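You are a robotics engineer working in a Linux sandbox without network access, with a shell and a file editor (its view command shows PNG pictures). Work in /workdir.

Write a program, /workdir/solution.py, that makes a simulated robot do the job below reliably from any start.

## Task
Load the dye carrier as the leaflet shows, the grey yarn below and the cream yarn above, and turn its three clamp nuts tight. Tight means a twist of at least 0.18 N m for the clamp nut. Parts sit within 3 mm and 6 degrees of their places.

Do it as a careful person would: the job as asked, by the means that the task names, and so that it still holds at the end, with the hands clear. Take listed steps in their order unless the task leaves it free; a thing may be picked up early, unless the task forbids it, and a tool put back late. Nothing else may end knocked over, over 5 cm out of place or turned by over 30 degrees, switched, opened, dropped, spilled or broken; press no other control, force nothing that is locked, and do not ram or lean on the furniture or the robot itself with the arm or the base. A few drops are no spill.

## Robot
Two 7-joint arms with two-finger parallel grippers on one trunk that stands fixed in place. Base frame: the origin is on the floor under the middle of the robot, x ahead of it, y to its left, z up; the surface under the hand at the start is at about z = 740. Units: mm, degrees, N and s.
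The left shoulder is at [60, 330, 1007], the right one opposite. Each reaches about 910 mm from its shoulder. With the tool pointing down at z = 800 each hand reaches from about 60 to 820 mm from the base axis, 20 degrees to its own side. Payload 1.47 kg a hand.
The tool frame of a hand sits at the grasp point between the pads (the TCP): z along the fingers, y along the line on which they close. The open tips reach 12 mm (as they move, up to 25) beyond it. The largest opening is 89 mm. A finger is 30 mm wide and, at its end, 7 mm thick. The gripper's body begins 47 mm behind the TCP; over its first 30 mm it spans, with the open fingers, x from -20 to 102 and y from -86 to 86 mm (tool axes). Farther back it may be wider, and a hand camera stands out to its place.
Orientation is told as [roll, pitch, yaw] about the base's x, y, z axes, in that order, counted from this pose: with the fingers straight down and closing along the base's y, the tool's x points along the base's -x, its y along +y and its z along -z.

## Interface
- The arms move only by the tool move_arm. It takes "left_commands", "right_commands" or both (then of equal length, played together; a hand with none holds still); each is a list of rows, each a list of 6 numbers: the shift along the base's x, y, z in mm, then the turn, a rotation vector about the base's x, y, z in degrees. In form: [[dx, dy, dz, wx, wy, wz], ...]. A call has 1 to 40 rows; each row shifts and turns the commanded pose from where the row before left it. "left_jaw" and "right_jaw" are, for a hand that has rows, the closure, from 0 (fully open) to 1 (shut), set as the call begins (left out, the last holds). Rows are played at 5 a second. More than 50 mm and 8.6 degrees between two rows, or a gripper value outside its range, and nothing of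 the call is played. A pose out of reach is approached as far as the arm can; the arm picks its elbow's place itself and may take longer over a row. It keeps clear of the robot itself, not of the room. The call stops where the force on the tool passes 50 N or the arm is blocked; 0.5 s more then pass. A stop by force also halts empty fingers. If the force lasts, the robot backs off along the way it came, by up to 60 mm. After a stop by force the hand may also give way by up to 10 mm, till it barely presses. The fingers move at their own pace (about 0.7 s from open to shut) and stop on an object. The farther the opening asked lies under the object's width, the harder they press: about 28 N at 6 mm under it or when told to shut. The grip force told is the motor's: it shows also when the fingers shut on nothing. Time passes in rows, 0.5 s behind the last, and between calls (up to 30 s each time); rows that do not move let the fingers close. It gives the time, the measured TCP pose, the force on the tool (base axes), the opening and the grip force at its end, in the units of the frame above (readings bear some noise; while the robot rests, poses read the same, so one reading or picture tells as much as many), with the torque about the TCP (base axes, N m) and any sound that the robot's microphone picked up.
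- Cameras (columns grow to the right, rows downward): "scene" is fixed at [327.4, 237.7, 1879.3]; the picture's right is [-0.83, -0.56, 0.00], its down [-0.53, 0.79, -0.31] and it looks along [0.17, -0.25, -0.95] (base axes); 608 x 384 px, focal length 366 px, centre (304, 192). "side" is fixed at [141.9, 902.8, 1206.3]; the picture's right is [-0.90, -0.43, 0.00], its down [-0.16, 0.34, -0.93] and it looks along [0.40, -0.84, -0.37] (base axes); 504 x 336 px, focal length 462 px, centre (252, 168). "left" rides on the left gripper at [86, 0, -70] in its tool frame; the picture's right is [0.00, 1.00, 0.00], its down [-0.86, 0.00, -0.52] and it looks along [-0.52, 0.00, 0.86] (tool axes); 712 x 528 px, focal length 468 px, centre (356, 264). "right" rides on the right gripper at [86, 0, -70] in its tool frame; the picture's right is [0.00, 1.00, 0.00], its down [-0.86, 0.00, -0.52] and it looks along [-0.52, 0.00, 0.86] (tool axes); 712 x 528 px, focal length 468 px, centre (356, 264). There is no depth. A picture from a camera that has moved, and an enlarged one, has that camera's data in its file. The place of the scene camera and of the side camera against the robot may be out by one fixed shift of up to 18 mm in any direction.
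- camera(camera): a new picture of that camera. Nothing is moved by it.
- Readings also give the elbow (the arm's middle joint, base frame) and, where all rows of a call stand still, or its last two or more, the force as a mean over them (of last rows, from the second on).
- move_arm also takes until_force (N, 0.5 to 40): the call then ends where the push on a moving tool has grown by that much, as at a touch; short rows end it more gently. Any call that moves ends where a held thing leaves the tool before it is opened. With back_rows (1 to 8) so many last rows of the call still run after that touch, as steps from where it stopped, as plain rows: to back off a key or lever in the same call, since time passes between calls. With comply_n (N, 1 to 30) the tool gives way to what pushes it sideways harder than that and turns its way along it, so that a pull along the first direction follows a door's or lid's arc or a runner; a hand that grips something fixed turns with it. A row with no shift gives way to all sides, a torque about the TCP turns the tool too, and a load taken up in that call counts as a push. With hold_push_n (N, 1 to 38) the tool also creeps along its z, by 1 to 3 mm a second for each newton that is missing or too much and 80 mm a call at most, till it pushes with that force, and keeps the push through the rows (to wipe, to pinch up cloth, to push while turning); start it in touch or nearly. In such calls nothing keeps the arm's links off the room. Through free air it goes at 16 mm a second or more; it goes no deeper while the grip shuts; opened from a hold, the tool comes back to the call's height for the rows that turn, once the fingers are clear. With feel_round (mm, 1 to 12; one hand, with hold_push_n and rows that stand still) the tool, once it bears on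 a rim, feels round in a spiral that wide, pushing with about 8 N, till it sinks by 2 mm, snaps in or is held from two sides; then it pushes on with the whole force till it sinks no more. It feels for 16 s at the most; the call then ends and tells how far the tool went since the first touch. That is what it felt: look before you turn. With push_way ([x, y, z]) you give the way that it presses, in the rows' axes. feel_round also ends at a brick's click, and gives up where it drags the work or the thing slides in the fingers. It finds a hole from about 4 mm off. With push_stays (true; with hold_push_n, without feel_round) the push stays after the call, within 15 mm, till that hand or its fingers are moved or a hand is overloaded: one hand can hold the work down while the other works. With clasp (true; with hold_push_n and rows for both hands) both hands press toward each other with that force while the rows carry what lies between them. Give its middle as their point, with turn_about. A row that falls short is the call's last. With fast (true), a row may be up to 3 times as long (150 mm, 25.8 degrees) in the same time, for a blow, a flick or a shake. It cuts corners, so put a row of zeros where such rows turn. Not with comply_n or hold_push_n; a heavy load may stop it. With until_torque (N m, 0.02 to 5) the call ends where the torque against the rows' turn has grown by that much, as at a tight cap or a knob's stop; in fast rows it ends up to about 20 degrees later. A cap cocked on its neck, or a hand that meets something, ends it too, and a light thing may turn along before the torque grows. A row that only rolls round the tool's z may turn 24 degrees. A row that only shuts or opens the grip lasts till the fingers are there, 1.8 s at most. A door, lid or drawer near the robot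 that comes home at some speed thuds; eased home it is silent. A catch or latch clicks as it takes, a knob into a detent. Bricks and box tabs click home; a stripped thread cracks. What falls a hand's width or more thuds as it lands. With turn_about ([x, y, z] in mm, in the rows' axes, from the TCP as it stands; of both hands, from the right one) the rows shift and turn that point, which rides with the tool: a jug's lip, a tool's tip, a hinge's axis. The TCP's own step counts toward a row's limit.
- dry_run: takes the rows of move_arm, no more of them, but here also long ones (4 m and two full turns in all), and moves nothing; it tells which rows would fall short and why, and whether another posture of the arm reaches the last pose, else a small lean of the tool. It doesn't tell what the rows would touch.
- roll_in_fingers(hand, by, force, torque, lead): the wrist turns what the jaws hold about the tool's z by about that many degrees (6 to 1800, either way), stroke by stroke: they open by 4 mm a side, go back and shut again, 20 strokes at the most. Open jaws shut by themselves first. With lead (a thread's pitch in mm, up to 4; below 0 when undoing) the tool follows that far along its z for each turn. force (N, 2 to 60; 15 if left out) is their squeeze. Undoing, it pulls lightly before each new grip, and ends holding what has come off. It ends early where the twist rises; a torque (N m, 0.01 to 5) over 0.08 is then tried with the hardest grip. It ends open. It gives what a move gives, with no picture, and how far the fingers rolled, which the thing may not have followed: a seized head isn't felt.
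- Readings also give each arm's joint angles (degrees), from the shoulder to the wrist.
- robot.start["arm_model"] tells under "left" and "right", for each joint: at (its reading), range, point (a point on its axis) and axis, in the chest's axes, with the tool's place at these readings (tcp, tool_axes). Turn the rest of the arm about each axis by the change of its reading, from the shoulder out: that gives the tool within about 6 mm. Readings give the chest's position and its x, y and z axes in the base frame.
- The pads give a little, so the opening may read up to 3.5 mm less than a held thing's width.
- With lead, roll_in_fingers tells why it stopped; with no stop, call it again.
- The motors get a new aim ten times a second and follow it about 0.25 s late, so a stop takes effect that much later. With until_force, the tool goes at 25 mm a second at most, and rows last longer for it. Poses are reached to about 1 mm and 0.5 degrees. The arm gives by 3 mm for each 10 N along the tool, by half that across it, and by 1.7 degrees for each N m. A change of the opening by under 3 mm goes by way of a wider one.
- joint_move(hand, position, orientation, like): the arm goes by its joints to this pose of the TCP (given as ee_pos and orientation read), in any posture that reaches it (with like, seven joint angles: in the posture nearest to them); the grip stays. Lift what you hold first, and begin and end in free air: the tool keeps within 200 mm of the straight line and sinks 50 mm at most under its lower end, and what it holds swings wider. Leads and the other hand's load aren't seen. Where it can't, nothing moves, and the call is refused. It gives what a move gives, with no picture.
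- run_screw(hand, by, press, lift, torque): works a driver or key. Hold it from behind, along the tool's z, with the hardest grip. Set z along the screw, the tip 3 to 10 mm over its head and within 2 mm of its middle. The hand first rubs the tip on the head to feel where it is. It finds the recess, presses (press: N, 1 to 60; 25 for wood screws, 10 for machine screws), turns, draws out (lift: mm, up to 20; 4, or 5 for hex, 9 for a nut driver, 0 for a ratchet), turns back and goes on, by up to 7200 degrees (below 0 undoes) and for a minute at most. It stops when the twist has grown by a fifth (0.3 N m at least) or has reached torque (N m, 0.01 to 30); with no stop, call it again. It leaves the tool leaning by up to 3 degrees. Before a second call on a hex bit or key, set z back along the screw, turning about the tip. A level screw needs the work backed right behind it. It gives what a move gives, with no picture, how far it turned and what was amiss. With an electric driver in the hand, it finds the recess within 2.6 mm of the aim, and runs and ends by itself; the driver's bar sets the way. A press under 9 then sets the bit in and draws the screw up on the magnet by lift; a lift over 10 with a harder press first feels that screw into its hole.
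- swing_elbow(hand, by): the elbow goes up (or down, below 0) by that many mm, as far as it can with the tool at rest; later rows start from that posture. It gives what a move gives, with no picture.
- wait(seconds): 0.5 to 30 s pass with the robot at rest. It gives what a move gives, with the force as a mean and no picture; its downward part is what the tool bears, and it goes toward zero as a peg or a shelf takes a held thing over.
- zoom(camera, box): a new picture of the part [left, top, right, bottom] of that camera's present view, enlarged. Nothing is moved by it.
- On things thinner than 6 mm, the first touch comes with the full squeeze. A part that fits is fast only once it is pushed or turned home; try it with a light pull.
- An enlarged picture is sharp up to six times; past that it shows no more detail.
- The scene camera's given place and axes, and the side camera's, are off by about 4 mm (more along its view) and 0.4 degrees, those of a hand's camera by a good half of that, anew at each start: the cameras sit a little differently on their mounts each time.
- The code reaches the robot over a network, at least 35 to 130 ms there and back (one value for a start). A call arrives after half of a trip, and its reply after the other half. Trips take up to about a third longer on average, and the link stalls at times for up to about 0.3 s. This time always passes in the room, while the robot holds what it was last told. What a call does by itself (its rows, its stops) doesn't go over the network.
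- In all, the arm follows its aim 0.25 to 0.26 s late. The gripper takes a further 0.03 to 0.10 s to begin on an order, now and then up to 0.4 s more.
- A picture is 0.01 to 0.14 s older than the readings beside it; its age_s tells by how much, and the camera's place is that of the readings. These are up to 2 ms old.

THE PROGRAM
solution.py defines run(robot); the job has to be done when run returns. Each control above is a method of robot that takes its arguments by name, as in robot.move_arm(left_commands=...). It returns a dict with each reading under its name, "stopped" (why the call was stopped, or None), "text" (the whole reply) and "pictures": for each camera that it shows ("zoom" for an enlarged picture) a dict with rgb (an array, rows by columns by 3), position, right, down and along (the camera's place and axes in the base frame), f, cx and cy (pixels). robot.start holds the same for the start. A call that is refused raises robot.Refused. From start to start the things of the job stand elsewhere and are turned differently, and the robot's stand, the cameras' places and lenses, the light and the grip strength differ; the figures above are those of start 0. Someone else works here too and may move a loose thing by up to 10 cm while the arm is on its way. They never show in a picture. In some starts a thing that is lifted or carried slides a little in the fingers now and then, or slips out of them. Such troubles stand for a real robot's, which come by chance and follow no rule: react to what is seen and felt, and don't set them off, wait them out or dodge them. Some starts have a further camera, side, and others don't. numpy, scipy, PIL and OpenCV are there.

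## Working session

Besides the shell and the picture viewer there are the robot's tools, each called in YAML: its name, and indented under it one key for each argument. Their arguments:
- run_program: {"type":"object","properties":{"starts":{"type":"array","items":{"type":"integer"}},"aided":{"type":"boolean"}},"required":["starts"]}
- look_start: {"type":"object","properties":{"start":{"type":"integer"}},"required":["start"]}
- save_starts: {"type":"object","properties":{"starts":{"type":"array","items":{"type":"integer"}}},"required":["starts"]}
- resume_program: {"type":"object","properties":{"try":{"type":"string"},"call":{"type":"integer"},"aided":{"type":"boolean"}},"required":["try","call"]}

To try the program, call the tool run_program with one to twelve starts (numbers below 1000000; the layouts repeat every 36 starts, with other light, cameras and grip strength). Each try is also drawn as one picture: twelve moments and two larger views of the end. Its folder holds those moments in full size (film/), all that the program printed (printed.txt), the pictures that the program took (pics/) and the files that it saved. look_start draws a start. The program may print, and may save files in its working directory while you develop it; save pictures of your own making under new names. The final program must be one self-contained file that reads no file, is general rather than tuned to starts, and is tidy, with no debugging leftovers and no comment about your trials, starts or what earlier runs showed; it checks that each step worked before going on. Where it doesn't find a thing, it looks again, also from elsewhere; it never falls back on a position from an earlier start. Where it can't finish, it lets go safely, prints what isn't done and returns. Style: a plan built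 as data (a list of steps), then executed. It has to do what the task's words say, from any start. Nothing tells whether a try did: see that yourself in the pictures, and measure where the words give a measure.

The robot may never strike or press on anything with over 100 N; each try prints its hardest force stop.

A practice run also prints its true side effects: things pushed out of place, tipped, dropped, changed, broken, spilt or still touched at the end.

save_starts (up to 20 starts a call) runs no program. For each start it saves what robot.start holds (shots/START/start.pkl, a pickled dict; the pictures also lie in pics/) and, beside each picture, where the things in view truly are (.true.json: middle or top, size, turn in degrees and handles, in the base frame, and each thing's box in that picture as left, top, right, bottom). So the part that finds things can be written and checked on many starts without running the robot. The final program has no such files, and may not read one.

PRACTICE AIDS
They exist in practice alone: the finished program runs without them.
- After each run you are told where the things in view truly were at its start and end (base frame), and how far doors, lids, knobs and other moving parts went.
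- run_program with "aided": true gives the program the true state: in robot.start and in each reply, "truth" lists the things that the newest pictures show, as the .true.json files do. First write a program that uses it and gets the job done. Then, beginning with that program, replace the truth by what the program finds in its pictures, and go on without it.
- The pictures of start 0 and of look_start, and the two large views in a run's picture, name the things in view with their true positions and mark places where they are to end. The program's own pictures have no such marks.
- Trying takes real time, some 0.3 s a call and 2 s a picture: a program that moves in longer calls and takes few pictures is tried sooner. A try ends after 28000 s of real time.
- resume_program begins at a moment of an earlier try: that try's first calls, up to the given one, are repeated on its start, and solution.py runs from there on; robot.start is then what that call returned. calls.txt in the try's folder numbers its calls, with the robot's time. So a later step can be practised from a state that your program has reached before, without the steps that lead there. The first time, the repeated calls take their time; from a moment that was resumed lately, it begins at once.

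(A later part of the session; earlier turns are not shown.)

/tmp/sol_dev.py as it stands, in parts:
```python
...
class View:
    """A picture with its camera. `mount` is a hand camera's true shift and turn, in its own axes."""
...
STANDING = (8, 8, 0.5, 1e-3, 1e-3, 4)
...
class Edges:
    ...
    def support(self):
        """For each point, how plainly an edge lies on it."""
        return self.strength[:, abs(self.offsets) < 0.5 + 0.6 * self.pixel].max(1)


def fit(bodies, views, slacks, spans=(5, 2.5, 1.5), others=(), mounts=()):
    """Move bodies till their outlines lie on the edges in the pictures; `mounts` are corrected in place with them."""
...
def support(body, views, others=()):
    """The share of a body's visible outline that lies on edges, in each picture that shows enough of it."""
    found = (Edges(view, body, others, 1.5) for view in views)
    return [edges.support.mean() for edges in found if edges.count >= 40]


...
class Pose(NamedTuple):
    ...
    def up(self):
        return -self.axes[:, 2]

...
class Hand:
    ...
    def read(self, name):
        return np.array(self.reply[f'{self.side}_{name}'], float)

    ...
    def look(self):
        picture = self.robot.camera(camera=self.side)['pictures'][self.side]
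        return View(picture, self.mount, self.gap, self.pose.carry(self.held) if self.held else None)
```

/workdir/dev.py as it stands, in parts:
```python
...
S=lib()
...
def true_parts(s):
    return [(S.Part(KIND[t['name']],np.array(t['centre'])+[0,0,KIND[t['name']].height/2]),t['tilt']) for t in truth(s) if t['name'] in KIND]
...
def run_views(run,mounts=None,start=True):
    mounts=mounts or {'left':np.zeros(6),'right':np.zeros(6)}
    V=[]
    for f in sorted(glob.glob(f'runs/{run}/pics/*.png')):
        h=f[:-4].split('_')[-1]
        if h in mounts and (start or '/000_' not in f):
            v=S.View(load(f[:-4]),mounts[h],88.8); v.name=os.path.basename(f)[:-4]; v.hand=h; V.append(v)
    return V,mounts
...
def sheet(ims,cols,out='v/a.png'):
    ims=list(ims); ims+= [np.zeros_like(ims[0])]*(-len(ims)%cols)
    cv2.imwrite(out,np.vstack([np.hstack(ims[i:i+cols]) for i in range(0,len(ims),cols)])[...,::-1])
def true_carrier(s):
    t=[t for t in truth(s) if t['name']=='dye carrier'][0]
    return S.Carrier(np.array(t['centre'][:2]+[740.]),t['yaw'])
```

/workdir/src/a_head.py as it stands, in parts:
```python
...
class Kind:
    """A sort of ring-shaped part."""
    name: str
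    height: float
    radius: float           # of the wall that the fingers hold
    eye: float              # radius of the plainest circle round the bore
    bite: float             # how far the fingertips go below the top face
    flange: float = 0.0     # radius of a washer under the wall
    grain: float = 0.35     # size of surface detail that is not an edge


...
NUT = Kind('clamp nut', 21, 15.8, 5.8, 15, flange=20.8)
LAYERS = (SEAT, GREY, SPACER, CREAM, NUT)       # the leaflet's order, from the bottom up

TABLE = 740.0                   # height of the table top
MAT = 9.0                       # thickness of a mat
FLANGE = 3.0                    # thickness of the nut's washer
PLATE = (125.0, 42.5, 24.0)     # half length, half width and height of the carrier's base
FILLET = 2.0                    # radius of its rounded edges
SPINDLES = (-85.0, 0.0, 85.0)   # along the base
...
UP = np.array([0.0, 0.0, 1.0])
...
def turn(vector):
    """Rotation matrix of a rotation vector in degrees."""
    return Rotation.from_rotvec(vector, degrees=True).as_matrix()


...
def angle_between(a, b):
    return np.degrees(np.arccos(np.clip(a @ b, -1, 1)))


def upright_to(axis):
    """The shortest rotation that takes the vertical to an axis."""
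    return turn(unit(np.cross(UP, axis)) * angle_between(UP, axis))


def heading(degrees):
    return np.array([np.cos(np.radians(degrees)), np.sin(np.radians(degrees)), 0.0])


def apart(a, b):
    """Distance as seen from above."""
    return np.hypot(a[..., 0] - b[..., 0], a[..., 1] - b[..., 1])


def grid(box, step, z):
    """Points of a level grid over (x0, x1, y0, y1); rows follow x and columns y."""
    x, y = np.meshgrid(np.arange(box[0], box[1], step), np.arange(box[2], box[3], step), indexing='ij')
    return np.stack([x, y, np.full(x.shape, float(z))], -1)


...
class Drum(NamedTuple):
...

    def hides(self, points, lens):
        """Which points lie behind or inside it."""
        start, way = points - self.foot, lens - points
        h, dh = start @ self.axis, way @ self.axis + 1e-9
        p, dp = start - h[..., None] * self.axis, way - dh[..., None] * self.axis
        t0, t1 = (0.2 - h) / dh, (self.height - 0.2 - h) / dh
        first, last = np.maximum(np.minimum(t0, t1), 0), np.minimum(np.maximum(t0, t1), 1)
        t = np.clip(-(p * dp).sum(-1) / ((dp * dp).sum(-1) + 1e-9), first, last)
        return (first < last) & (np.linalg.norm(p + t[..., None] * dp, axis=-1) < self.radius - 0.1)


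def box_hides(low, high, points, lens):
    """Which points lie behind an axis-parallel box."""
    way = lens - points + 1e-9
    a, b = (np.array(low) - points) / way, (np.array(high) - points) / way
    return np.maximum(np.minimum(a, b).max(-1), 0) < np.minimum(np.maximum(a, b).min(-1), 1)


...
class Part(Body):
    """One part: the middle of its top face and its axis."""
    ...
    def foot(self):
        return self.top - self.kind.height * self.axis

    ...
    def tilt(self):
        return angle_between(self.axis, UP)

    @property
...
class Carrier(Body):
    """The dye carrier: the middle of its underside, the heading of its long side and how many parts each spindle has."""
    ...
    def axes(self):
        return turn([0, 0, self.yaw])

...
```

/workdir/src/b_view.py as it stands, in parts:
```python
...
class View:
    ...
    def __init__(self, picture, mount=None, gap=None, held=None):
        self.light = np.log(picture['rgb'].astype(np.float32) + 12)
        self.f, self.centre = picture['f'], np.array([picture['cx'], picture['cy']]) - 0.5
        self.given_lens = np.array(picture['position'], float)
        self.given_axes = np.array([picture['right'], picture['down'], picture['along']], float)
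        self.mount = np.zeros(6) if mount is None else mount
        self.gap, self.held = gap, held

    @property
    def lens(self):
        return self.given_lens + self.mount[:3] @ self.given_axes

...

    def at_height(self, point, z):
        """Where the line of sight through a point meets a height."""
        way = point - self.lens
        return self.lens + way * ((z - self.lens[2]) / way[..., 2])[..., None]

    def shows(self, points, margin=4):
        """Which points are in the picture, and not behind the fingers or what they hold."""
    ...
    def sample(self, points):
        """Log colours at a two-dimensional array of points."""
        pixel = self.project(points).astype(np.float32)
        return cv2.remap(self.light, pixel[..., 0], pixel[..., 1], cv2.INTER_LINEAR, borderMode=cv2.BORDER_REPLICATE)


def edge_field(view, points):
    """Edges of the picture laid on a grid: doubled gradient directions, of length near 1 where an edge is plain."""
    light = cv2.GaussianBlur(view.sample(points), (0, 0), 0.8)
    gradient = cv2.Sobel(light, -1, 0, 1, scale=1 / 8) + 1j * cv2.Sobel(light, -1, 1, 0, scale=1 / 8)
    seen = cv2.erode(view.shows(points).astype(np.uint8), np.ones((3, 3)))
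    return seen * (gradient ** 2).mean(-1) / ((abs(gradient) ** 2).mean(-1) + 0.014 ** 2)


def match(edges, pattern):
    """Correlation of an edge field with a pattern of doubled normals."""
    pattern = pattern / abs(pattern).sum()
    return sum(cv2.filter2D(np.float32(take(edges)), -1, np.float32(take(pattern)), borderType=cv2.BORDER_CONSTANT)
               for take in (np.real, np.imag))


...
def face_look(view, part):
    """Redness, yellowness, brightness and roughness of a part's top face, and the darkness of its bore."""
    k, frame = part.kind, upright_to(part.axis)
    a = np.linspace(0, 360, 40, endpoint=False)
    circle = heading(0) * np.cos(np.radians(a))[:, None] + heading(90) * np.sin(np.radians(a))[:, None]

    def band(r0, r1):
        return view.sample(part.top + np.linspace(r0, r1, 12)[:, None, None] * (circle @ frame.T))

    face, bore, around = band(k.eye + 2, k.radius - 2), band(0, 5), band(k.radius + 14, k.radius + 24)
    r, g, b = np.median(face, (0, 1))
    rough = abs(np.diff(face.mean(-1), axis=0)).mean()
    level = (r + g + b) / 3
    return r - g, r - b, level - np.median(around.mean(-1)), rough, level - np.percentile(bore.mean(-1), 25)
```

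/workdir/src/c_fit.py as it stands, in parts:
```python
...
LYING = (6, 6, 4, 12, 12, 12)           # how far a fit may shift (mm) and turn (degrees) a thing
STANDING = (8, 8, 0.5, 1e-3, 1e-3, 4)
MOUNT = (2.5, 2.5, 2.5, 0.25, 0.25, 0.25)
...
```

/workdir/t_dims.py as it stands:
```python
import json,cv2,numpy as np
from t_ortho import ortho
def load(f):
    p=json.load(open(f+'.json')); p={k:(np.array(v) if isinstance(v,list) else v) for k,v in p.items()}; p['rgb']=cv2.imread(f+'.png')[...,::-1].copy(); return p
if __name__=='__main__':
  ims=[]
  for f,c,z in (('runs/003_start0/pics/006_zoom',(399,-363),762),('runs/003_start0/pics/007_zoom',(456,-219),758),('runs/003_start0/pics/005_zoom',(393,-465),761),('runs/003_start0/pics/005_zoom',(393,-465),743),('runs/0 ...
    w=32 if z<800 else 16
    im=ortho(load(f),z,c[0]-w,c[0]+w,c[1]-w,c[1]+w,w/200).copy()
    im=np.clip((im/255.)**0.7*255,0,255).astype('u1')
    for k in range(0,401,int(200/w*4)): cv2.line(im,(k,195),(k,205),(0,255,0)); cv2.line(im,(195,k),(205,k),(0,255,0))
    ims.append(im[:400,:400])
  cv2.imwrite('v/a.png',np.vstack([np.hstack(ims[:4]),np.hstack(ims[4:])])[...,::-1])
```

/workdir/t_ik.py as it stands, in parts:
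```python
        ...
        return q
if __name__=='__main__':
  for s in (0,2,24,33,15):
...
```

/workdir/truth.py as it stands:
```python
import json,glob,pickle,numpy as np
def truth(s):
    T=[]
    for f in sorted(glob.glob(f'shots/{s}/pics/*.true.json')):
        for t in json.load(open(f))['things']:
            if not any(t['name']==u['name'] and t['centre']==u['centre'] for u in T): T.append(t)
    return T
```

```bash
cd /workdir && python3 - <<'E'
s=open('src/a_head.py').read()
s=s.replace("FILLET = 2.0","FILLET = 3.0")
a=s.index("    flange: float = 0.0"); b=s.index("LAYERS = (")
s=s[:a]+'''    look: tuple             # least and most redness, yellowness, brightness and roughness of its top face
    flange: float = 0.0     # radius of a washer under the wall
    grain: float = 0.35     # size of surface detail that is not an edge


SEAT = Kind('steel seat', 13, 17.7, 7.2, 11, ((-0.1, 0.1), (-0.25, 0.1), (-0.45, 2), (0, 0.06)))
GREY = Kind('grey yarn package', 42, 26.3, 9.8, 20, ((-0.1, 0.07), (-0.15, 0.05), (-0.9, 0.25), (0.02, 1)), grain=0.9)
SPACER = Kind('red spacer', 9, 23.8, 7.0, 8, ((0.35, 2), (0.35, 2), (-1, 0.5), (0, 0.06)))
CREAM = Kind('cream yarn package', 42, 26.3, 9.8, 20, ((0, 0.2), (0.08, 0.35), (0, 1.2), (0.02, 1)), grain=0.9)
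NUT = Kind('clamp nut', 21, 15.5, 5.6, 15, ((-0.1, 0.1), (-0.2, 0.08), (-1.5, -0.2), (0, 0.04)), flange=20.7)
'''+s[b:]
open('src/a_head.py','w').write(s)
s=open('src/b_view.py').read()
s=s[:s.index("\n\ndef edge_field")]
s=s.replace('''        self.gap, self.held = gap, held
''','''        self.gap, self.held = gap, held
        tints = self.light[:330:4, ::4, :1] - self.light[:330:4, ::4, 1:]
        self.tint = np.median(np.vstack([tints[abs(tints[..., 1] - 0.15) < 0.25], [[0.03, 0.15]]]), axis=0)
''')
s=s.replace('''    def at_height(self, point, z):
        """Where the line of sight through a point meets a height."""
        way = point - self.lens
        return self.lens + way * ((z - self.lens[2]) / way[..., 2])[..., None]
''','''    def at_height(self, pixels, z):
        """Where the lines of sight through pixels meet a height."""
        way = (pixels - self.centre) / self.f @ self.axes[:2] + self.axes[2]
        return self.lens + way * ((z - self.lens[2]) / np.minimum(way[..., 2:], -0.5))

    def ground(self, z, step):
        """A level grid over the part of the table that is in view."""
        corners = self.at_height(np.array(list(product((0, 1), (0, 1)))) * self.light.shape[1::-1], z)
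        low, high = np.maximum(corners.min(0)[:2], REGION[::2]), np.minimum(corners.max(0)[:2], REGION[1::2])
        return grid((low[0], max(high[0], low[0] + 60), low[1], max(high[1], low[1] + 60)), step, z)
''')
open('src/b_view.py','w').write(s)
s=open('src/a_head.py').read()
s=s.replace("MAT = 9.0 ","REGION = (220, 1020, -760, 820)  # x and y limits of the search\nMAT = 9.0 ")
open('src/a_head.py','w').write(s)
E
cat > src/d_find.py <<'E'


# ---------------------------------------------------------------- finding things

def edge_field(view, points):
    """Edges of the picture laid on a grid: doubled gradient directions, of length near 1 where an edge is plain."""
    light = cv2.GaussianBlur(view.sample(points), (0, 0), 0.8)
    gradient = cv2.Sobel(light, -1, 0, 1, scale=1 / 8) + 1j * cv2.Sobel(light, -1, 1, 0, scale=1 / 8)
    seen = cv2.resize(np.uint8(view.shows(points[::3, ::3])), points.shape[1::-1], interpolation=cv2.INTER_NEAREST)
    return cv2.erode(seen, np.ones((5, 5))) * (gradient ** 2).mean(-1) / ((abs(gradient) ** 2).mean(-1) + 0.014 ** 2)


def match(edges, pattern):
    """Correlation of an edge field with a pattern of doubled normals."""
    pattern = pattern / abs(pattern).sum()
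    return sum(cv2.filter2D(np.float32(take(edges)), -1, np.float32(take(pattern)), borderType=cv2.BORDER_CONSTANT)
               for take in (np.real, np.imag))


def pattern_grid(reach, step):
    n = np.arange(-int(reach / step) - 3, int(reach / step) + 4) * step
    return n[:, None] + 1j * n[None, :]


def face_look(view, part):
    """Redness, yellowness, brightness and roughness of a part's top face, and the darkness of its bore."""
    k = part.kind
    circle = np.array([heading(a) for a in range(0, 360, 9)]) @ upright_to(part.axis).T
    face, bore, around = (view.sample(part.top + np.linspace(*radii, 12)[:, None, None] * circle)
                          for radii in ((k.eye + 2, k.radius - 2), (0, 5), (k.radius + 14, k.radius + 24)))
    colour = np.median(face, (0, 1))
    rough = np.median(abs(np.diff(face.mean(-1), axis=0)).mean(0))
    return (*(colour[0] - colour[1:] - view.tint), colour.mean() - np.median(around.mean(-1)), rough,
            colour.mean() - np.percentile(bore.mean(-1), 25))


def looks_right(part, views):
    """Whether a part's face has the colour and grain of its kind, and a dark bore."""
    looks = [face_look(view, part) for view in views if view.shows(part.top)]
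    if not looks:
        return False
    *look, bore = np.median(looks, axis=0)
    return bore > 0.15 and all(low <= value <= high for value, (low, high) in zip(look, part.kind.look))


def sightings(view, step=1.25):
    """Parts that one picture suggests: two concentric circles of a kind's size on a face of its look."""
    fields = {}
    for kind in LAYERS:
        if kind.height not in fields:
            points = view.ground(TABLE + MAT / 2 + kind.height, step)
            edges, z = edge_field(view, points), pattern_grid(kind.radius, step)
            fields[kind.height] = points, *(match(edges, np.exp(-0.5 * (abs(z) - r) ** 2 + 2j * np.angle(z)))
                                            for r in (kind.eye, kind.radius))
        points, eye, rim = fields[kind.height]
        score = eye + rim
        for at in map(tuple, np.argwhere((score == maximum_filter(score, 21)) & (eye > 0.45) & (score > 0.85))):
            part = Part(kind, points[at])
            if looks_right(part, [view]):
                yield score[at], part


def find_plate(views, step=2.5):
    """The carrier, from the rectangle of its base."""
    points = grid((300, 850, -350, 450), step, TABLE + PLATE[2] - 1)
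    fields = [edge_field(view, points) for view in views]
    edges = sum(fields) / (sum(view.shows(points) for view in views) + 0.5)
    z, guesses = pattern_grid(np.hypot(*PLATE[:2]), step), []
    for yaw in range(0, 180, 3):
        local = z * np.exp(-1j * np.radians(yaw))
        x, y = abs(local.real) - PLATE[0], abs(local.imag) - PLATE[1]
        pattern = np.exp(-x ** 2 / 12) * (y < -3) * 2 - np.exp(-y ** 2 / 12) * (x < -3)
        score = match(edges, pattern * np.exp(2j * np.radians(yaw)))
        at = np.unravel_index(score.argmax(), score.shape)
        guesses.append((score[at], Carrier(points[at] - (PLATE[2] - 1) * UP, yaw)))
    fitted = [fit([guess], views, [STANDING], (8, 4, 2))[0] for _, guess in sorted(guesses, key=lambda g: -g[0])[:6]]
    return max(fitted, key=lambda carrier: sum(support(carrier, views)))
E
cat > t_det.py <<'E'
from dev import *
import time
for s in (0,2,15,16,24,33):
    V,M=run_views(f'010_start{s}',start=False)
    T=true_parts(s); t0=time.time(); hits=np.zeros(15,int); vis=np.zeros(15,int); false=[]
    for v in V:
        vis+=[bool(v.shows(p.top,25)) for p,t in T]
        for sc,p in S.sightings(v):
            d=[S.apart(p.top,q.top) if q.kind is p.kind else 999 for q,t in T]
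            if min(d)<22: hits[np.argmin(d)]+=1
            else: false.append((v.name,p.kind.name[:4],round(float(sc),2),p.top[:2].astype(int).tolist(),int(min(S.apart(p.top,q.top) for q,t in T))))
    t1=time.time(); c=S.find_plate(V); tc=true_carrier(s)
    print(s,round(t1-t0,1),round(time.time()-t1,1),' '.join(f'{p.kind.name[:3]}{h}/{n}' for (p,t),h,n in zip(T,hits,vis)),'car',c.pivot-tc.pivot,round((c.yaw-tc.yaw+90)%180-90,1),np.array(S.support(c,V)))
    print('   ',false)
E
python3 t_det.py
```

```text
0 17.0 5.2 gre2/2 gre4/4 gre2/2 cre3/3 cre3/3 cre4/4 ste4/4 red7/5 ste3/3 red5/5 ste3/3 red4/4 cla3/3 cla5/5 cla2/2 car [ 0.39 -3.35  0.2 ] 0.2 [0.48 0.71 0.7  0.34 0.41 0.38 0.3 ]
    [('010_left', 'stee', 1.54, [705, 101], 2), ('010_left', 'stee', 0.88, [867, 114], 161), ('015_left', 'grey', 0.98, [683, 101], 24), ('018_left', 'grey', 0.86, [693, 151], 50), ('022_right', 'grey', 0.96, [385, -305], 7), ('022_right', 'grey', 1.02, [400, -462], 7), ('022_right', 'grey', 1.08, [548, -477], 5), ('024_right', 'stee', 1.51, [797, -318], 4), ('024_right', 'grey', 0.88, [572, -471], 22), ('024_right', 'grey', 1.04, [802, -323], 3), ('027_right', 'grey', 0.9, [709, 94], 8), ('029_right', 'grey', 0.94, [383, -278], 21), ('032_right', 'grey', 0.97, [389, -287], 15), ('032_right', 'grey', 0.99, [409, -352], 15), ('032_right', 'grey', 0.93, [837, -172], 151), ('032_right', 'grey', 1.04, [838, -138], 160), ('035_right', 'grey', 0.9, [399, -308], 21)]
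2 16.1 5.2 gre4/4 gre4/4 gre1/1 cre2/2 cre1/1 cre4/4 ste5/5 red5/4 ste4/4 red4/4 ste3/4 red7/7 cla4/4 cla3/3 cla6/5 car [ 0.79 -0.67  0.68] -0.2 [0.61 0.7  0.7  0.46 0.62 0.72 0.74 0.61]
    [('010_left', 'stee', 0.86, [906, 185], 188), ('010_left', 'grey', 1.08, [741, 41], 8), ('010_left', 'grey', 0.88, [751, -161], 16), ('012_left', 'grey', 1.07, [453, -76], 2), ('015_left', 'grey', 0.86, [708, 50], 24), ('024_right', 'stee', 1.3, [680, -260], 8), ('024_right', 'grey', 0.94, [656, -415], 13), ('024_right', 'grey', 0.89, [692, -275], 10), ('024_right', 'grey', 0.92, [750, -189], 14), ('024_right', 'grey', 1.11, [888, -214], 18), ('027_right', 'stee', 1.21, [680, -273], 9), ('027_right', 'grey', 0.86, [693, -256], 12), ('027_right', 'grey', 1.01, [731, 40], 4), ('027_right', 'grey', 0.93, [749, -170], 8), ('027_right', 'grey', 1.01, [889, -185], 11), ('032_right', 'grey', 0.89, [670, -260], 16), ('035_right', 'stee', 1.53, [643, -416], 0), ('035_right', 'stee', 1.43, [691, -257], 10), ('035_right', 'grey', 1.04, [642, -418], 1), ('035_right', 'grey', 0.89, [679, -281], 15), ('035_right', 'grey', 0.95, [714, -22], 69), ('035_right', 'grey', 0.94, [862, -226], 43)]
15 15.8 5.7 gre3/3 gre5/4 gre4/4 cre3/3 cre2/2 cre1/1 ste7/7 red3/3 ste2/2 red4/4 ste3/3 red3/3 cla5/3 cla4/3 cla2/3 car [ 0.89 -1.41 -1.04] -0.7 [0.63 0.78 0.64 0.65 0.45 0.75 0.31 0.74]
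    [('010_left', 'grey', 1.01, [678, 37], 8), ('010_left', 'grey', 1.06, [769, 51], 7), ('010_left', 'grey', 0.89, [866, 16], 109), ('012_left', 'grey', 1.08, [438, 27], 11), ('012_left', 'grey', 0.95, [645, 24], 27), ('015_left', 'stee', 1.13, [692, 357], 26), ('015_left', 'grey', 0.96, [646, 44], 24), ('018_left', 'stee', 1.06, [700, 144], 24), ('024_right', 'stee', 1.37, [834, -153], 1), ('024_right', 'grey', 0.97, [830, -175], 21), ('027_right', 'stee', 1.59, [763, 54], 0), ('027_right', 'grey', 1.01, [680, 23], 16), ('027_right', 'grey', 0.93, [764, 50], 4), ('027_right', 'grey', 0.93, [832, -152], 1), ('029_right', 'grey', 1.0, [385, -146], 15), ('029_right', 'grey', 0.92, [430, 38], 4), ('029_right', 'grey', 0.93, [643, 38], 26), ('035_right', 'grey', 0.88, [656, -384], 9), ('035_right', 'grey', 0.87, [661, -19], 57), ('035_right', 'grey', 0.89, [738, -17], 75)]
16 18.2 6.3 gre1/1 gre0/1 gre4/3 cre5/4 cre4/4 cre1/1 ste6/4 red5/4 ste3/5 red2/2 ste4/3 red4/4 cla7/7 cla6/4 cla5/5 car [-0.15 -0.34 -1.23] 0.5 [0.38 0.62 0.79 0.79 0.64 0.19 0.73 0.7 ]
    [('009_left', 'grey', 0.91, [660, 26], 9), ('009_left', 'grey', 1.01, [718, -98], 14), ('009_left', 'grey', 0.86, [864, 39], 129), ('011_left', 'grey', 0.87, [632, 20], 20), ('014_left', 'grey', 0.87, [712, 59], 24), ('021_right', 'grey', 0.97, [526, -385], 30), ('024_right', 'stee', 1.49, [645, -288], 11), ('024_right', 'grey', 0.87, [571, -404], 23), ('024_right', 'grey', 0.88, [661, -299], 8), ('024_right', 'grey', 0.85, [717, -138], 25), ('026_right', 'stee', 1.62, [731, 54], 4), ('026_right', 'grey', 0.87, [661, 20], 12), ('026_right', 'grey', 0.97, [714, -109], 3), ('026_right', 'grey', 0.92, [732, 48], 5), ('029_right', 'grey', 0.94, [543, 35], 9), ('029_right', 'grey', 0.92, [631, 24], 21), ('031_right', 'grey',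 1.14, [536, -380], 28), ('031_right', 'grey', 0.86, [688, -116], 26), ('034_right', 'stee', 1.51, [656, 39], 12), ('034_right', 'stee', 1.52, [657, -285], 10), ('034_right', 'grey', 1.05, [554, -411], 8), ('034_right', 'grey', 0.91, [699, -147], 37)]
24 16.0 6.1 gre2/2 gre3/3 gre3/3 cre4/4 cre2/2 cre3/3 ste3/3 red6/5 ste2/3 red6/5 ste5/5 red5/4 cla4/5 cla4/5 cla3/2 car [ 0.38  0.22 -1.38] -0.3 [0.77 0.41 0.45 0.81 0.73 0.25 0.38 0.43]
    [('009_left', 'grey', 1.05, [824, -21], 4), ('012_left', 'grey', 0.94, [525, -59], 4), ('021_right', 'stee', 1.36, [600, -260], 0), ('021_right', 'grey', 1.08, [548, -476], 3), ('025_right', 'stee', 1.19, [527, -66], 4), ('025_right', 'stee', 0.87, [615, -260], 15), ('025_right', 'stee', 0.95, [963, -155], 188), ('025_right', 'stee', 1.13, [965, -187], 213), ('025_right', 'grey', 1.07, [826, -37], 12), ('028_right', 'stee', 0.85, [605, -249], 12), ('028_right', 'grey', 0.98, [528, -58], 3), ('030_right', 'grey', 0.93, [729, -186], 19), ('033_right', 'stee', 1.36, [597, -252], 8), ('033_right', 'grey', 1.02, [531, -116], 54)]
33 17.1 5.6 gre2/2 gre3/3 gre3/3 cre4/4 cre4/3 cre5/4 ste4/4 red4/4 ste2/2 red3/4 ste3/3 red5/5 cla2/2 cla4/4 cla5/5 car [0.99 0.73 2.31] 0.6 [0.43 0.29 0.66 0.31 0.76 0.29 0.58]
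    [('010_left', 'stee', 1.07, [702, 245], 15), ('010_left', 'stee', 1.0, [707, 68], 161), ('010_left', 'grey', 0.92, [680, -124], 18), ('010_left', 'grey', 0.98, [797, -148], 7), ('012_left', 'grey', 1.09, [476, -54], 13), ('015_left', 'stee', 1.04, [731, 245], 23), ('024_right', 'stee', 1.46, [800, -150], 5), ('024_right', 'grey', 0.98, [732, -537], 8), ('026_right', 'grey', 0.97, [675, -140], 6), ('026_right', 'grey', 1.08, [803, -155], 5), ('029_right', 'grey', 0.99, [488, -51], 6), ('031_right', 'grey', 0.95, [652, -135], 17), ('034_right', 'grey', 0.93, [530, -379], 14), ('034_right', 'grey', 0.95, [658, -185], 47)]
```

```bash
cd /workdir && cat > t_fuse.py <<'E'
from dev import *
ims=[]
for s in (0,2,15,16,24,33):
    V,M=run_views(f'010_start{s}',start=False)
    P=S.grid(S.REGION,2.5,740)
    L=np.array([np.where(v.shows(P)[...,None],v.sample(P)+np.r_[0,v.tint],np.nan) for v in V])
    m=np.nan_to_num(np.nanmedian(L,0),nan=2.5)
    ims.append(np.clip(np.exp(m)-12,0,255).astype('u1')[::-1,::-1])
sheet(ims,2)
E
python3 t_fuse.py 2>/dev/null
```

```text
(no output)
```

View /workdir/v/a.png

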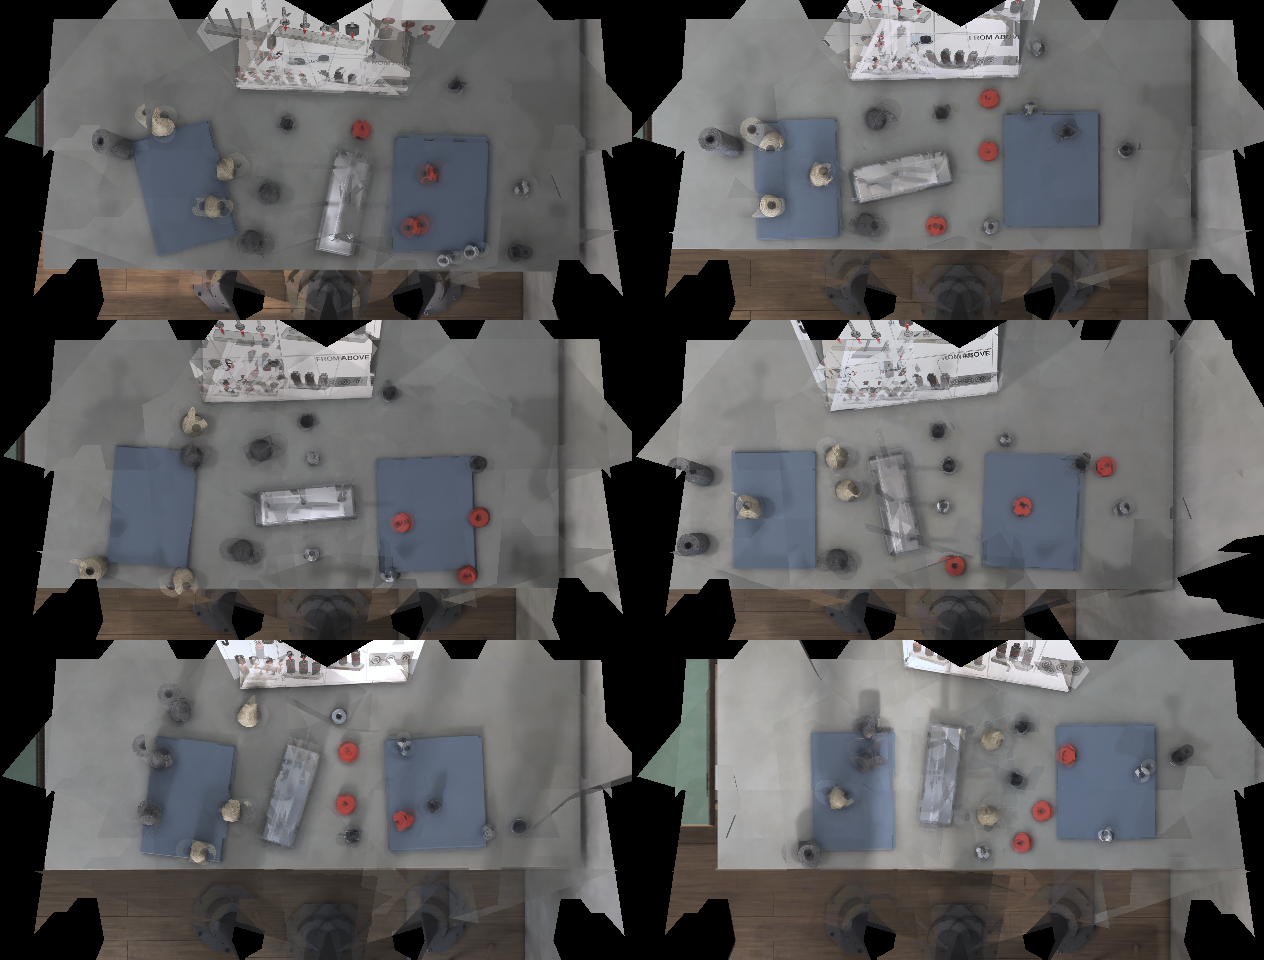

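```bash
cd /workdir && python3 - <<'E'
s=open('src/a_head.py').read()
s=s.replace('''def box_hides(low''','''class Box(NamedTuple):
    """A solid box: its middle, its axes as columns and half its size."""
    middle: np.ndarray
    axes: np.ndarray
    half: np.ndarray

    def distance(self, points):
        return outside(abs((points - self.middle) @ self.axes) - self.half)


def outside(excess):
    """Signed distance from a solid, given how far a point is beyond each of its faces."""
    return np.linalg.norm(np.maximum(excess, 0), axis=-1) + np.minimum(excess.max(-1), 0)


def box_hides(low''')
s=s.replace('''    def hides(self, points, lens):
        """Which points lie behind or inside it."""''','''    def distance(self, points):
        h = (points - self.foot) @ self.axis
        r = np.linalg.norm(points - self.foot - h[..., None] * self.axis, axis=-1)
        return outside(np.stack([r - self.radius, abs(h - self.height / 2) - self.height / 2], -1))

    def hides(self, points, lens):
        """Which points lie behind or inside it."""''')
open('src/a_head.py','w').write(s)
E
cat >> src/d_find.py <<'E'


def table_picture(views, points):
    """The colours that most pictures show at the points of a grid, without the cameras' tints."""
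    layers = [np.ma.masked_array(view.sample(points) + np.r_[0, view.tint], np.dstack([~view.shows(points)] * 3))
              for view in views]
    picture = np.ma.median(np.ma.stack(layers), axis=0)
    return np.float32(picture.filled(np.ma.median(picture)))


def find_mats(views, step=2.5):
    """The blue mats, as boxes."""
    points = grid(REGION, step, TABLE + MAT)
    picture = table_picture(views, points)
    blue = cv2.morphologyEx(np.uint8(picture[..., 2] - picture[..., 0] > 0.18), cv2.MORPH_OPEN, np.ones((7, 7)))
    count, labels = cv2.connectedComponents(blue)
    mats = []
    for cells in (points[labels == label] for label in range(1, count)):
        if len(cells) * step ** 2 > 150 ** 2:
            middle, size, yaw = cv2.minAreaRect(np.float32(cells[:, :2]))
            mats.append(Box(np.r_[middle, TABLE], turn([0, 0, yaw]), np.r_[np.divide(size, 2), MAT]))
    return mats


def find_leaflet(views, step=2.5):
    """The leaflet as a box that leans back, from the bright lower edge of its face."""
    points = grid((600, *REGION[1:]), step, TABLE)
    light = table_picture(views, points).mean(-1)
    rise = np.clip(np.roll(light, -2, 0) - np.roll(light, 2, 0), -0.2, 0.6)
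    rise[[0, 1, -2, -1]] = 0
    z, guesses = pattern_grid(LEAFLET[0], step), []
    for yaw in range(-30, 31):
        local = z * np.exp(-1j * np.radians(yaw))
        score = match(rise, np.exp(-local.real ** 2 / 8) * (abs(local.imag) < LEAFLET[0]))
        guesses.append((score.max(), yaw, points[np.unravel_index(score.argmax(), score.shape)]))
    score, yaw, edge = max(guesses, key=lambda guess: guess[0])
    axes = turn([0, 0, yaw]) @ turn([0, LEAFLET[2], 0])
    half = np.array([100, LEAFLET[0] + 10, LEAFLET[1] / 2])
    return [Box(edge + axes @ (half * [1, 0, 1]), axes, half)] if score > 0.2 else []
E
sed -i 's/^UP = np/LEAFLET = (212.0, 300.0, 15.0)   # half its width, the length of its face and how far that leans back\nUP = np/' src/a_head.py
cat > t_leaf.py <<'E'
from dev import *
ims=[]
for s in (0,2,15,16,24,33):
    V,M=run_views(f'010_start{s}',start=False)
    mats=S.find_mats(V); L=S.find_leaflet(V)[0]
    edge=L.middle-L.axes@(L.half*[1,0,1]); yaw=np.degrees(np.arctan2(L.axes[1,0],L.axes[0,0]))
    print(s,[(m.middle[:2].round(),m.half[:2].round()*2) for m in mats],edge,round(yaw))
    if s in(0,2,16):
        best=[]
        for lean in range(0,50,3):
            R=S.turn([0,0,yaw])@S.turn([0,lean,0]); a,b=np.meshgrid(np.arange(0,130,1.5),np.arange(-200,200,1.5),indexing='ij')
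            P=edge+a[...,None]*R[:,2]+b[...,None]*R[:,1]
            A=np.array([np.where(v.shows(P),v.sample(P).mean(-1),np.nan) for v in V]); A-=np.nanmedian(A,axis=(1,2),keepdims=True)
            best.append((round(float(np.nanmean(np.nanvar(A,0))),4),lean))
        lean=min(best)[1]; print('  ',sorted(best)[:3])
        R=S.turn([0,0,yaw])@S.turn([0,lean,0]); a,b=np.meshgrid(np.arange(400,-20,-1.),np.arange(280,-280,-1.),indexing='ij')
        P=edge+a[...,None]*R[:,2]+b[...,None]*R[:,1]
        d=pickle.load(open(f'shots/{s}/start.pkl','rb'))
        ims.append(np.clip(np.exp(S.View(d['pictures']['scene']).sample(P))-12,0,255).astype('u1'))
sheet(ims,3)
E
python3 t_leaf.py 2>/dev/null
```

```text
0 [(array([550., 359.]), array([292., 198.])), (array([ 535., -278.]), array([240., 286.]))] [792.5  15.  740. ] -1
   [(0.025, 3), (0.0305, 6), (0.0364, 0)]
2 [(array([570., 402.]), array([290., 198.])), (array([ 594., -231.]), array([238., 278.]))] [822.5  65.  740. ] 1
   [(0.017, 0), (0.0173, 3), (0.0174, 24)]
15 [(array([ 534., -244.]), array([276., 244.])), (array([553., 436.]), array([198., 288.]))] [820.   97.5 740. ] 2
16 [(array([ 539., -180.]), array([240., 280.])), (array([542., 460.]), array([196., 284.]))] [815. 110. 740.] 6
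   [(0.0211, 27), (0.0214, 0), (0.0215, 24)]
24 [(array([620., 346.]), array([198., 288.])), (array([ 633., -270.]), array([278., 238.]))] [907.5   5.  740. ] 3
33 [(array([639., 265.]), array([282., 200.])), (array([ 662., -366.]), array([280., 242.]))] [922.5 -62.5 740. ] -8
```

View /workdir/v/a.png

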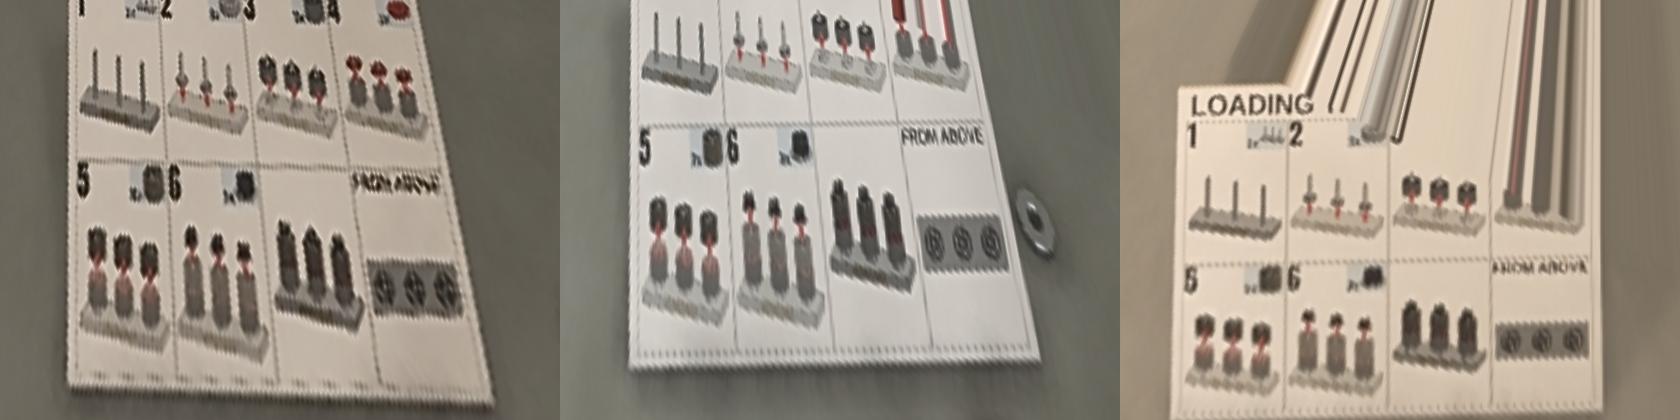

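```bash
cd /workdir && cat > t_leaf.py <<'E'
from dev import *
ims=[]
for s,edge,yaw in ((0,[792.5,15,740],-1),(2,[822.5,65,740],1),(15,[820,97.5,740],2),(24,[907.5,5,740],3)):
    V,M=run_views(f'010_start{s}',start=False)
    for lean in (24,30):
        R=S.turn([0,0,yaw])@S.turn([0,lean,0]); a,b=np.meshgrid(np.arange(350,-20,-1.4),np.arange(280,-280,-1.4),indexing='ij')
        P=edge+a[...,None]*R[:,2]+b[...,None]*R[:,1]
        A=np.array([np.where(v.shows(P)[...,None],v.sample(P),np.nan) for v in (V[2],V[8])])
        ims.append(np.clip(np.nan_to_num(np.exp(np.nanmean(A,0))-12),0,255).astype('u1'))
sheet(ims,4)
E
python3 t_leaf.py 2>/dev/null
```

```text
(no output)
```

View /workdir/v/a.png

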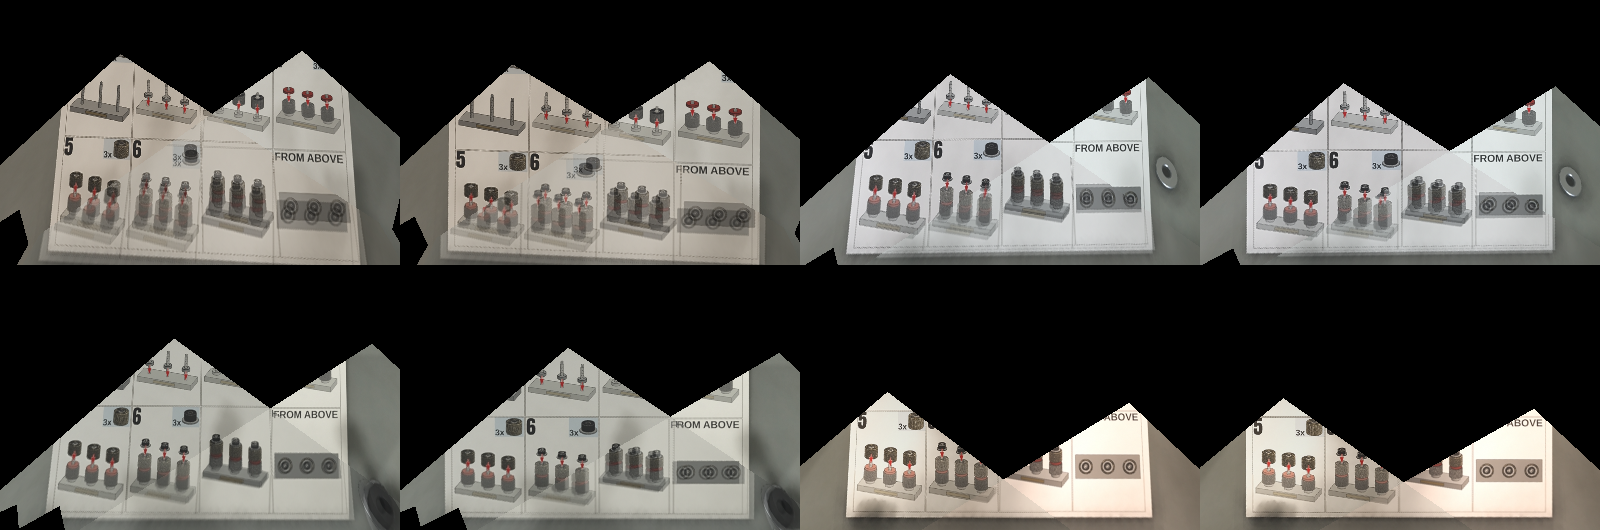

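```bash
cd /workdir && sed -i 's/^LEAFLET = (212.0, 300.0, 15.0) /LEAFLET = (212.0, 315.0, 20.0) /' src/a_head.py && cat >> src/d_find.py <<'E'


def gathered(views, carrier):
    """The sightings of several pictures put together; where kinds compete for a place, the two likeliest."""
    groups = []
    for score, part in sorted(((score, part) for view in views for score, part in sightings(view)
                               if not carrier.hides(part.top, view.lens)), key=lambda found: -found[0]):
        group = next((g for g in groups if g[0][1].kind is part.kind and apart(g[0][1].top, part.top) < 24), None)
        if group is None:
            groups.append(group := [])
        group.append(((score - 0.8) ** 2, part))
    guesses = []
    for group in sorted(groups, key=lambda g: -sum(weight for weight, _ in g)):
        weights, parts = zip(*group)
        part = Part(parts[0].kind, np.average([p.top for p in parts], axis=0, weights=weights))
        rivals = [weight for weight, other in guesses if apart(other.top, part.top) < 38]
        if len(rivals) < 2 and sum(weights) > 0.25 * max(rivals, default=0):
            guesses.append((sum(weights), part))
    return guesses


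def showing(part, views, others):
    return [view for view in views if view.shows(part.top + np.array([[9, 0, 0], [-9, 0, 0], [0, 9, 0], [0, -9, 0]])).all()
            and not any(other.hides(part.top, view.lens) for other in others)]


def examined(guess, views, others):
    """How well a part, flat or tilted on a mat's edge, fits the pictures near a guess; and that part."""
    def tried(start, slack, spans):
        part, = fit([start], views, [slack], spans, others)
        return np.mean(support(part, views, others) or 0), part

    axes = [guess.axis] + [turn(18 * heading(a)) @ UP for a in range(0, 360, 60)]
    _, best = max((tried(replace(guess, axis=axis), LYING, (4, 2)) for axis in axes), key=lambda t: t[0])
    trust, best = tried(best, LYING, (2, 1.5))
    if best.tilt < 7:
        trust, best = tried(Part(best.kind, best.top), FLAT, (2, 1.5))
    lowest = best.foot[2] - max(best.kind.radius, best.kind.flange) * np.sin(np.radians(best.tilt))
    return trust * (TABLE - 6 < lowest < TABLE + MAT + 6 and looks_right(best, views)), best


class Bench:
    """What is known to be on the table."""

    def __init__(self):
        self.carrier, self.mats, self.leaflet = None, [], []
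        self.trust = {}     # for each loose part, how well the last pictures of it bore it out

    @property
    def parts(self):
        return list(self.trust)

    def loose(self, kind):
        return [part for part in self.trust if part.kind is kind]

    def missing(self, kind):
        """How many parts of a kind are not on the carrier yet."""
        return sum(load <= LAYERS.index(kind) for load in self.carrier.loads)

    def calibrate(self, views, mounts):
        """Find the carrier and the fixtures, and correct the cameras' mounts so that all pictures agree."""
        self.carrier = find_plate(views)
        plain = []
        for weight, part in gathered(views, self.carrier):
            if weight > 0.6 and all(apart(part.top, other.top) > 38 for other in plain):
                plain.append(part)
        self.carrier, *_ = fit([self.carrier] + plain, views, [STANDING] + [LYING] * len(plain), (9, 7, 5, 3), (), mounts)
        self.update(views)
        slacks = [STANDING] + [LYING if part.tilt else FLAT for part in self.parts]
        self.carrier, *parts = fit([self.carrier] + self.parts, views, slacks, (2.5, 1.5, 1.5), (), mounts)
        self.trust = dict(zip(parts, self.trust.values()))
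        self.mats, self.leaflet = find_mats(views), find_leaflet(views)

    def update(self, views):
        """Check the known parts against new pictures and add those that have turned up."""
        for part in self.parts:
            others = [self.carrier] + [p for p in self.parts if p is not part]
            if shown := showing(part, views, others):
                self.trust[part] = min(self.trust[part], np.mean(support(part, shown, others) or 1) + 0.15)
        for _, guess in gathered(views, self.carrier):
            near = [part for part in self.parts if apart(part.top, guess.top) < 34]
            others = [self.carrier] + [part for part in self.parts if part not in near]
            if any(self.trust[part] > 0.7 for part in near) or not (shown := showing(guess, views, others)):
                continue
            trust, part = examined(guess, shown, others)
            if trust > max([0.55] + [self.trust[p] for p in near]):
                self.trust = {p: t for p, t in self.trust.items() if p not in near} | {part: trust}
        for kind in LAYERS:
            for part in sorted(self.loose(kind), key=lambda p: -self.trust[p])[self.missing(kind):]:
                del self.trust[part]
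E
sed -i 's/^STANDING = /FLAT = (6, 6, 4, 1e-3, 1e-3, 1e-3)\nSTANDING = /' src/c_fit.py
python3 - <<'E'
s=open('/workdir/src/a_head.py').read()
s=s.replace('''        return angle_between(self.axis, UP)
''','''        return round(angle_between(self.axis, UP), 1)
''')
open('/workdir/src/a_head.py','w').write(s)
E
cat > t_bench.py <<'E'
from dev import *
import time,sys
def report(s,B):
    T=true_parts(s); out=[]; E=[]
    for q,t in T:
        c=[p for p in B.parts if p.kind is q.kind and S.apart(p.middle,q.middle)<15]
        if not c: out.append(f'MISS {q.kind.name}{q.top}'); continue
        p=c[0]; E.append([*(p.middle-q.middle),p.tilt-t,B.trust[p]])
    for p in B.parts:
        if not any(p.kind is q.kind and S.apart(p.middle,q.middle)<15 for q,t in T): out.append(f'FALSE {p.kind.name}{p.top} {B.trust[p]:.2f}')
    E=np.array(E); tc=true_carrier(s)
    print(s,'max',abs(E[:,:4]).max(0),'mean',E[:,:3].mean(0),'trust',np.sort(E[:,4])[:3],'car',B.carrier.pivot-tc.pivot,round((B.carrier.yaw-tc.yaw+90)%180-90,1),out)
if __name__=='__main__':
  for s in map(int,sys.argv[1:]):
    V,M=run_views(f'010_start{s}',start=False); t0=time.time()
    B=S.Bench(); B.calibrate(V,list(M.values())); print(round(time.time()-t0),M['left'],M['right']); report(s,B)
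E
export OMP_NUM_THREADS=1; python3 t_bench.py 0 2 15 > v/o1.txt 2>&1 & python3 t_bench.py 16 24 33 > v/o2.txt 2>&1; wait; cat v/o1.txt v/o2.txt
```

```text
83 [-3.63  1.46  5.37  0.04  0.29  0.01] [ 0.07 -4.21  2.84  0.19  0.2  -0.14]
0 max [1.32 1.39 2.41 2.7 ] mean [ 0.33 -0.82  0.73] trust [0.66 0.76 0.76] car [ 0.69 -0.79 -0.78] 0.2 []
71 [-0.95  3.89  3.99  0.45  0.03 -0.01] [ 1.62 -2.44  1.79 -0.19 -0.09  0.04]
2 max [1.24 2.82 1.67 1.3 ] mean [0.   0.35 0.22] trust [0.7  0.78 0.79] car [ 0.2   0.1  -0.62] 0.2 []
66 [-1.37  1.02  1.88 -0.11  0.2  -0.2 ] [ 0.63  0.9  -1.62 -0.06 -0.12  0.06]
15 max [1.24 1.03 1.62 2.  ] mean [0.53 0.01 1.  ] trust [0.72 0.78 0.8 ] car [ 0.77 -0.12 -0.32] -0.2 []
81 [ 1.16  1.55  1.32  0.15 -0.17  0.17] [ 1.09 -2.11  1.53  0.16  0.11 -0.23]
16 max [0.79 2.06 3.97 0.  ] mean [-0.22  0.38 -0.75] trust [0.73 0.79 0.82] car [-0.19  0.23 -1.9 ] 0.5 ['MISS grey yarn package[629. 639. 782.]']
69 [-0.22 -0.28 -0.84  0.05 -0.06  0.17] [-2.67 -2.58 -0.41 -0.15 -0.12  0.18]
24 max [0.97 1.37 1.35 1.1 ] mean [ 0.25 -0.82 -0.58] trust [0.68 0.7  0.73] car [-0.51 -0.43 -1.85] -0.1 []
62 [-2.3  -0.23  0.59 -0.03 -0.11 -0.07] [-2.35  1.05  6.91  0.05  0.2   0.03]
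33 max [1.45 1.02 2.12 1.2 ] mean [ 0.41 -0.52 -0.4 ] trust [0.65 0.71 0.71] car [ 0.07 -0.14 -1.26] 0.3 []
```

```bash
cd /workdir && export OMP_NUM_THREADS=1; python3 -m cProfile -s cumtime t_bench.py 33 2>&1 | grep -v "^$" | head -40 | cut -c1-140; python3 -V; python3 -c "import numpy,cv2,scipy;print(numpy.__version__,cv2.__version__,scipy.__version__)"
```

```text
83 [-2.3  -0.23  0.59 -0.03 -0.11 -0.07] [-2.35  1.05  6.91  0.05  0.2   0.03]
33 max [1.45 1.02 2.12 1.2 ] mean [ 0.41 -0.52 -0.4 ] trust [0.65 0.71 0.71] car [ 0.07 -0.14 -1.26] 0.3 []
         5061211 function calls (5034839 primitive calls) in 85.485 seconds
   Ordered by: cumulative time
   ncalls  tottime  percall  cumtime  percall filename:lineno(function)
    534/1    0.011    0.000   85.514   85.514 {built-in method builtins.exec}
        1    0.000    0.000   85.514   85.514 t_bench.py:1(<module>)
        1    0.016    0.016   83.456   83.456 sol_dev.py:593(calibrate)
56821/54949    0.054    0.000   47.239    0.001 {built-in method builtins.sorted}
        2    0.001    0.001   47.198   23.599 sol_dev.py:536(gathered)
      135    0.012    0.000   47.188    0.350 sol_dev.py:539(<genexpr>)
      159    0.301    0.002   47.078    0.296 sol_dev.py:463(sightings)
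        1    0.009    0.009   32.119   32.119 sol_dev.py:607(update)
     2652    0.270    0.000   30.491    0.011 {built-in method builtins.sum}
      313    0.020    0.000   25.921    0.083 sol_dev.py:430(match)
      939    0.077    0.000   25.726    0.027 sol_dev.py:433(<genexpr>)
      626   25.642    0.041   25.642    0.041 {filter2D}
      108    6.021    0.056   23.182    0.215 sol_dev.py:422(edge_field)
      288    0.035    0.000   20.954    0.073 sol_dev.py:470(<genexpr>)
     3045    0.908    0.000   16.240    0.005 sol_dev.py:344(__init__)
      149    0.847    0.006   15.485    0.104 sol_dev.py:383(fit)
     8295    0.067    0.000   14.872    0.002 sol_dev.py:327(sample)
    12199   13.231    0.001   13.862    0.001 sol_dev.py:297(project)
     3904    1.253    0.000   11.718    0.003 sol_dev.py:312(shows)
        2    0.043    0.022   10.734    5.367 sol_dev.py:497(table_picture)
    25954    3.734    0.000    9.368    0.000 sol_dev.py:158(box_hides)
        1    0.001    0.001    8.952    8.952 sol_dev.py:505(find_mats)
       16    0.001    0.000    8.739    0.546 sol_dev.py:560(examined)
      141    0.004    0.000    8.604    0.061 sol_dev.py:562(tried)
   218439    8.247    0.000    8.247    0.000 {method 'reduce' of 'numpy.ufunc' objects}
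20795/13175    0.020    0.000    7.609    0.001 {built-in method builtins.max}
      128    0.001    0.000    6.971    0.054 sol_dev.py:567(<genexpr>)
        1    0.050    0.050    6.924    6.924 sol_dev.py:480(find_plate)
        1    0.055    0.055    4.939    4.939 sol_dev.py:519(find_leaflet)
     4790    0.041    0.000    4.920    0.001 _function_base_impl.py:3857(_ureduce)
        4    0.000    0.000    4.268    1.067 extras.py:736(median)
        4    0.022    0.006    4.267    1.067 extras.py:814(_median)
        4    0.001    0.000    4.123    1.031 core.py:7233(sort)
    11559    0.128    0.000    3.554    0.000 sol_dev.py:171(hides)
     8792    0.402    0.000    3.328    0.000 sol_dev.py:361(<genexpr>)
Python 3.13.15
2.3.5 4.12.0 1.16.1
```

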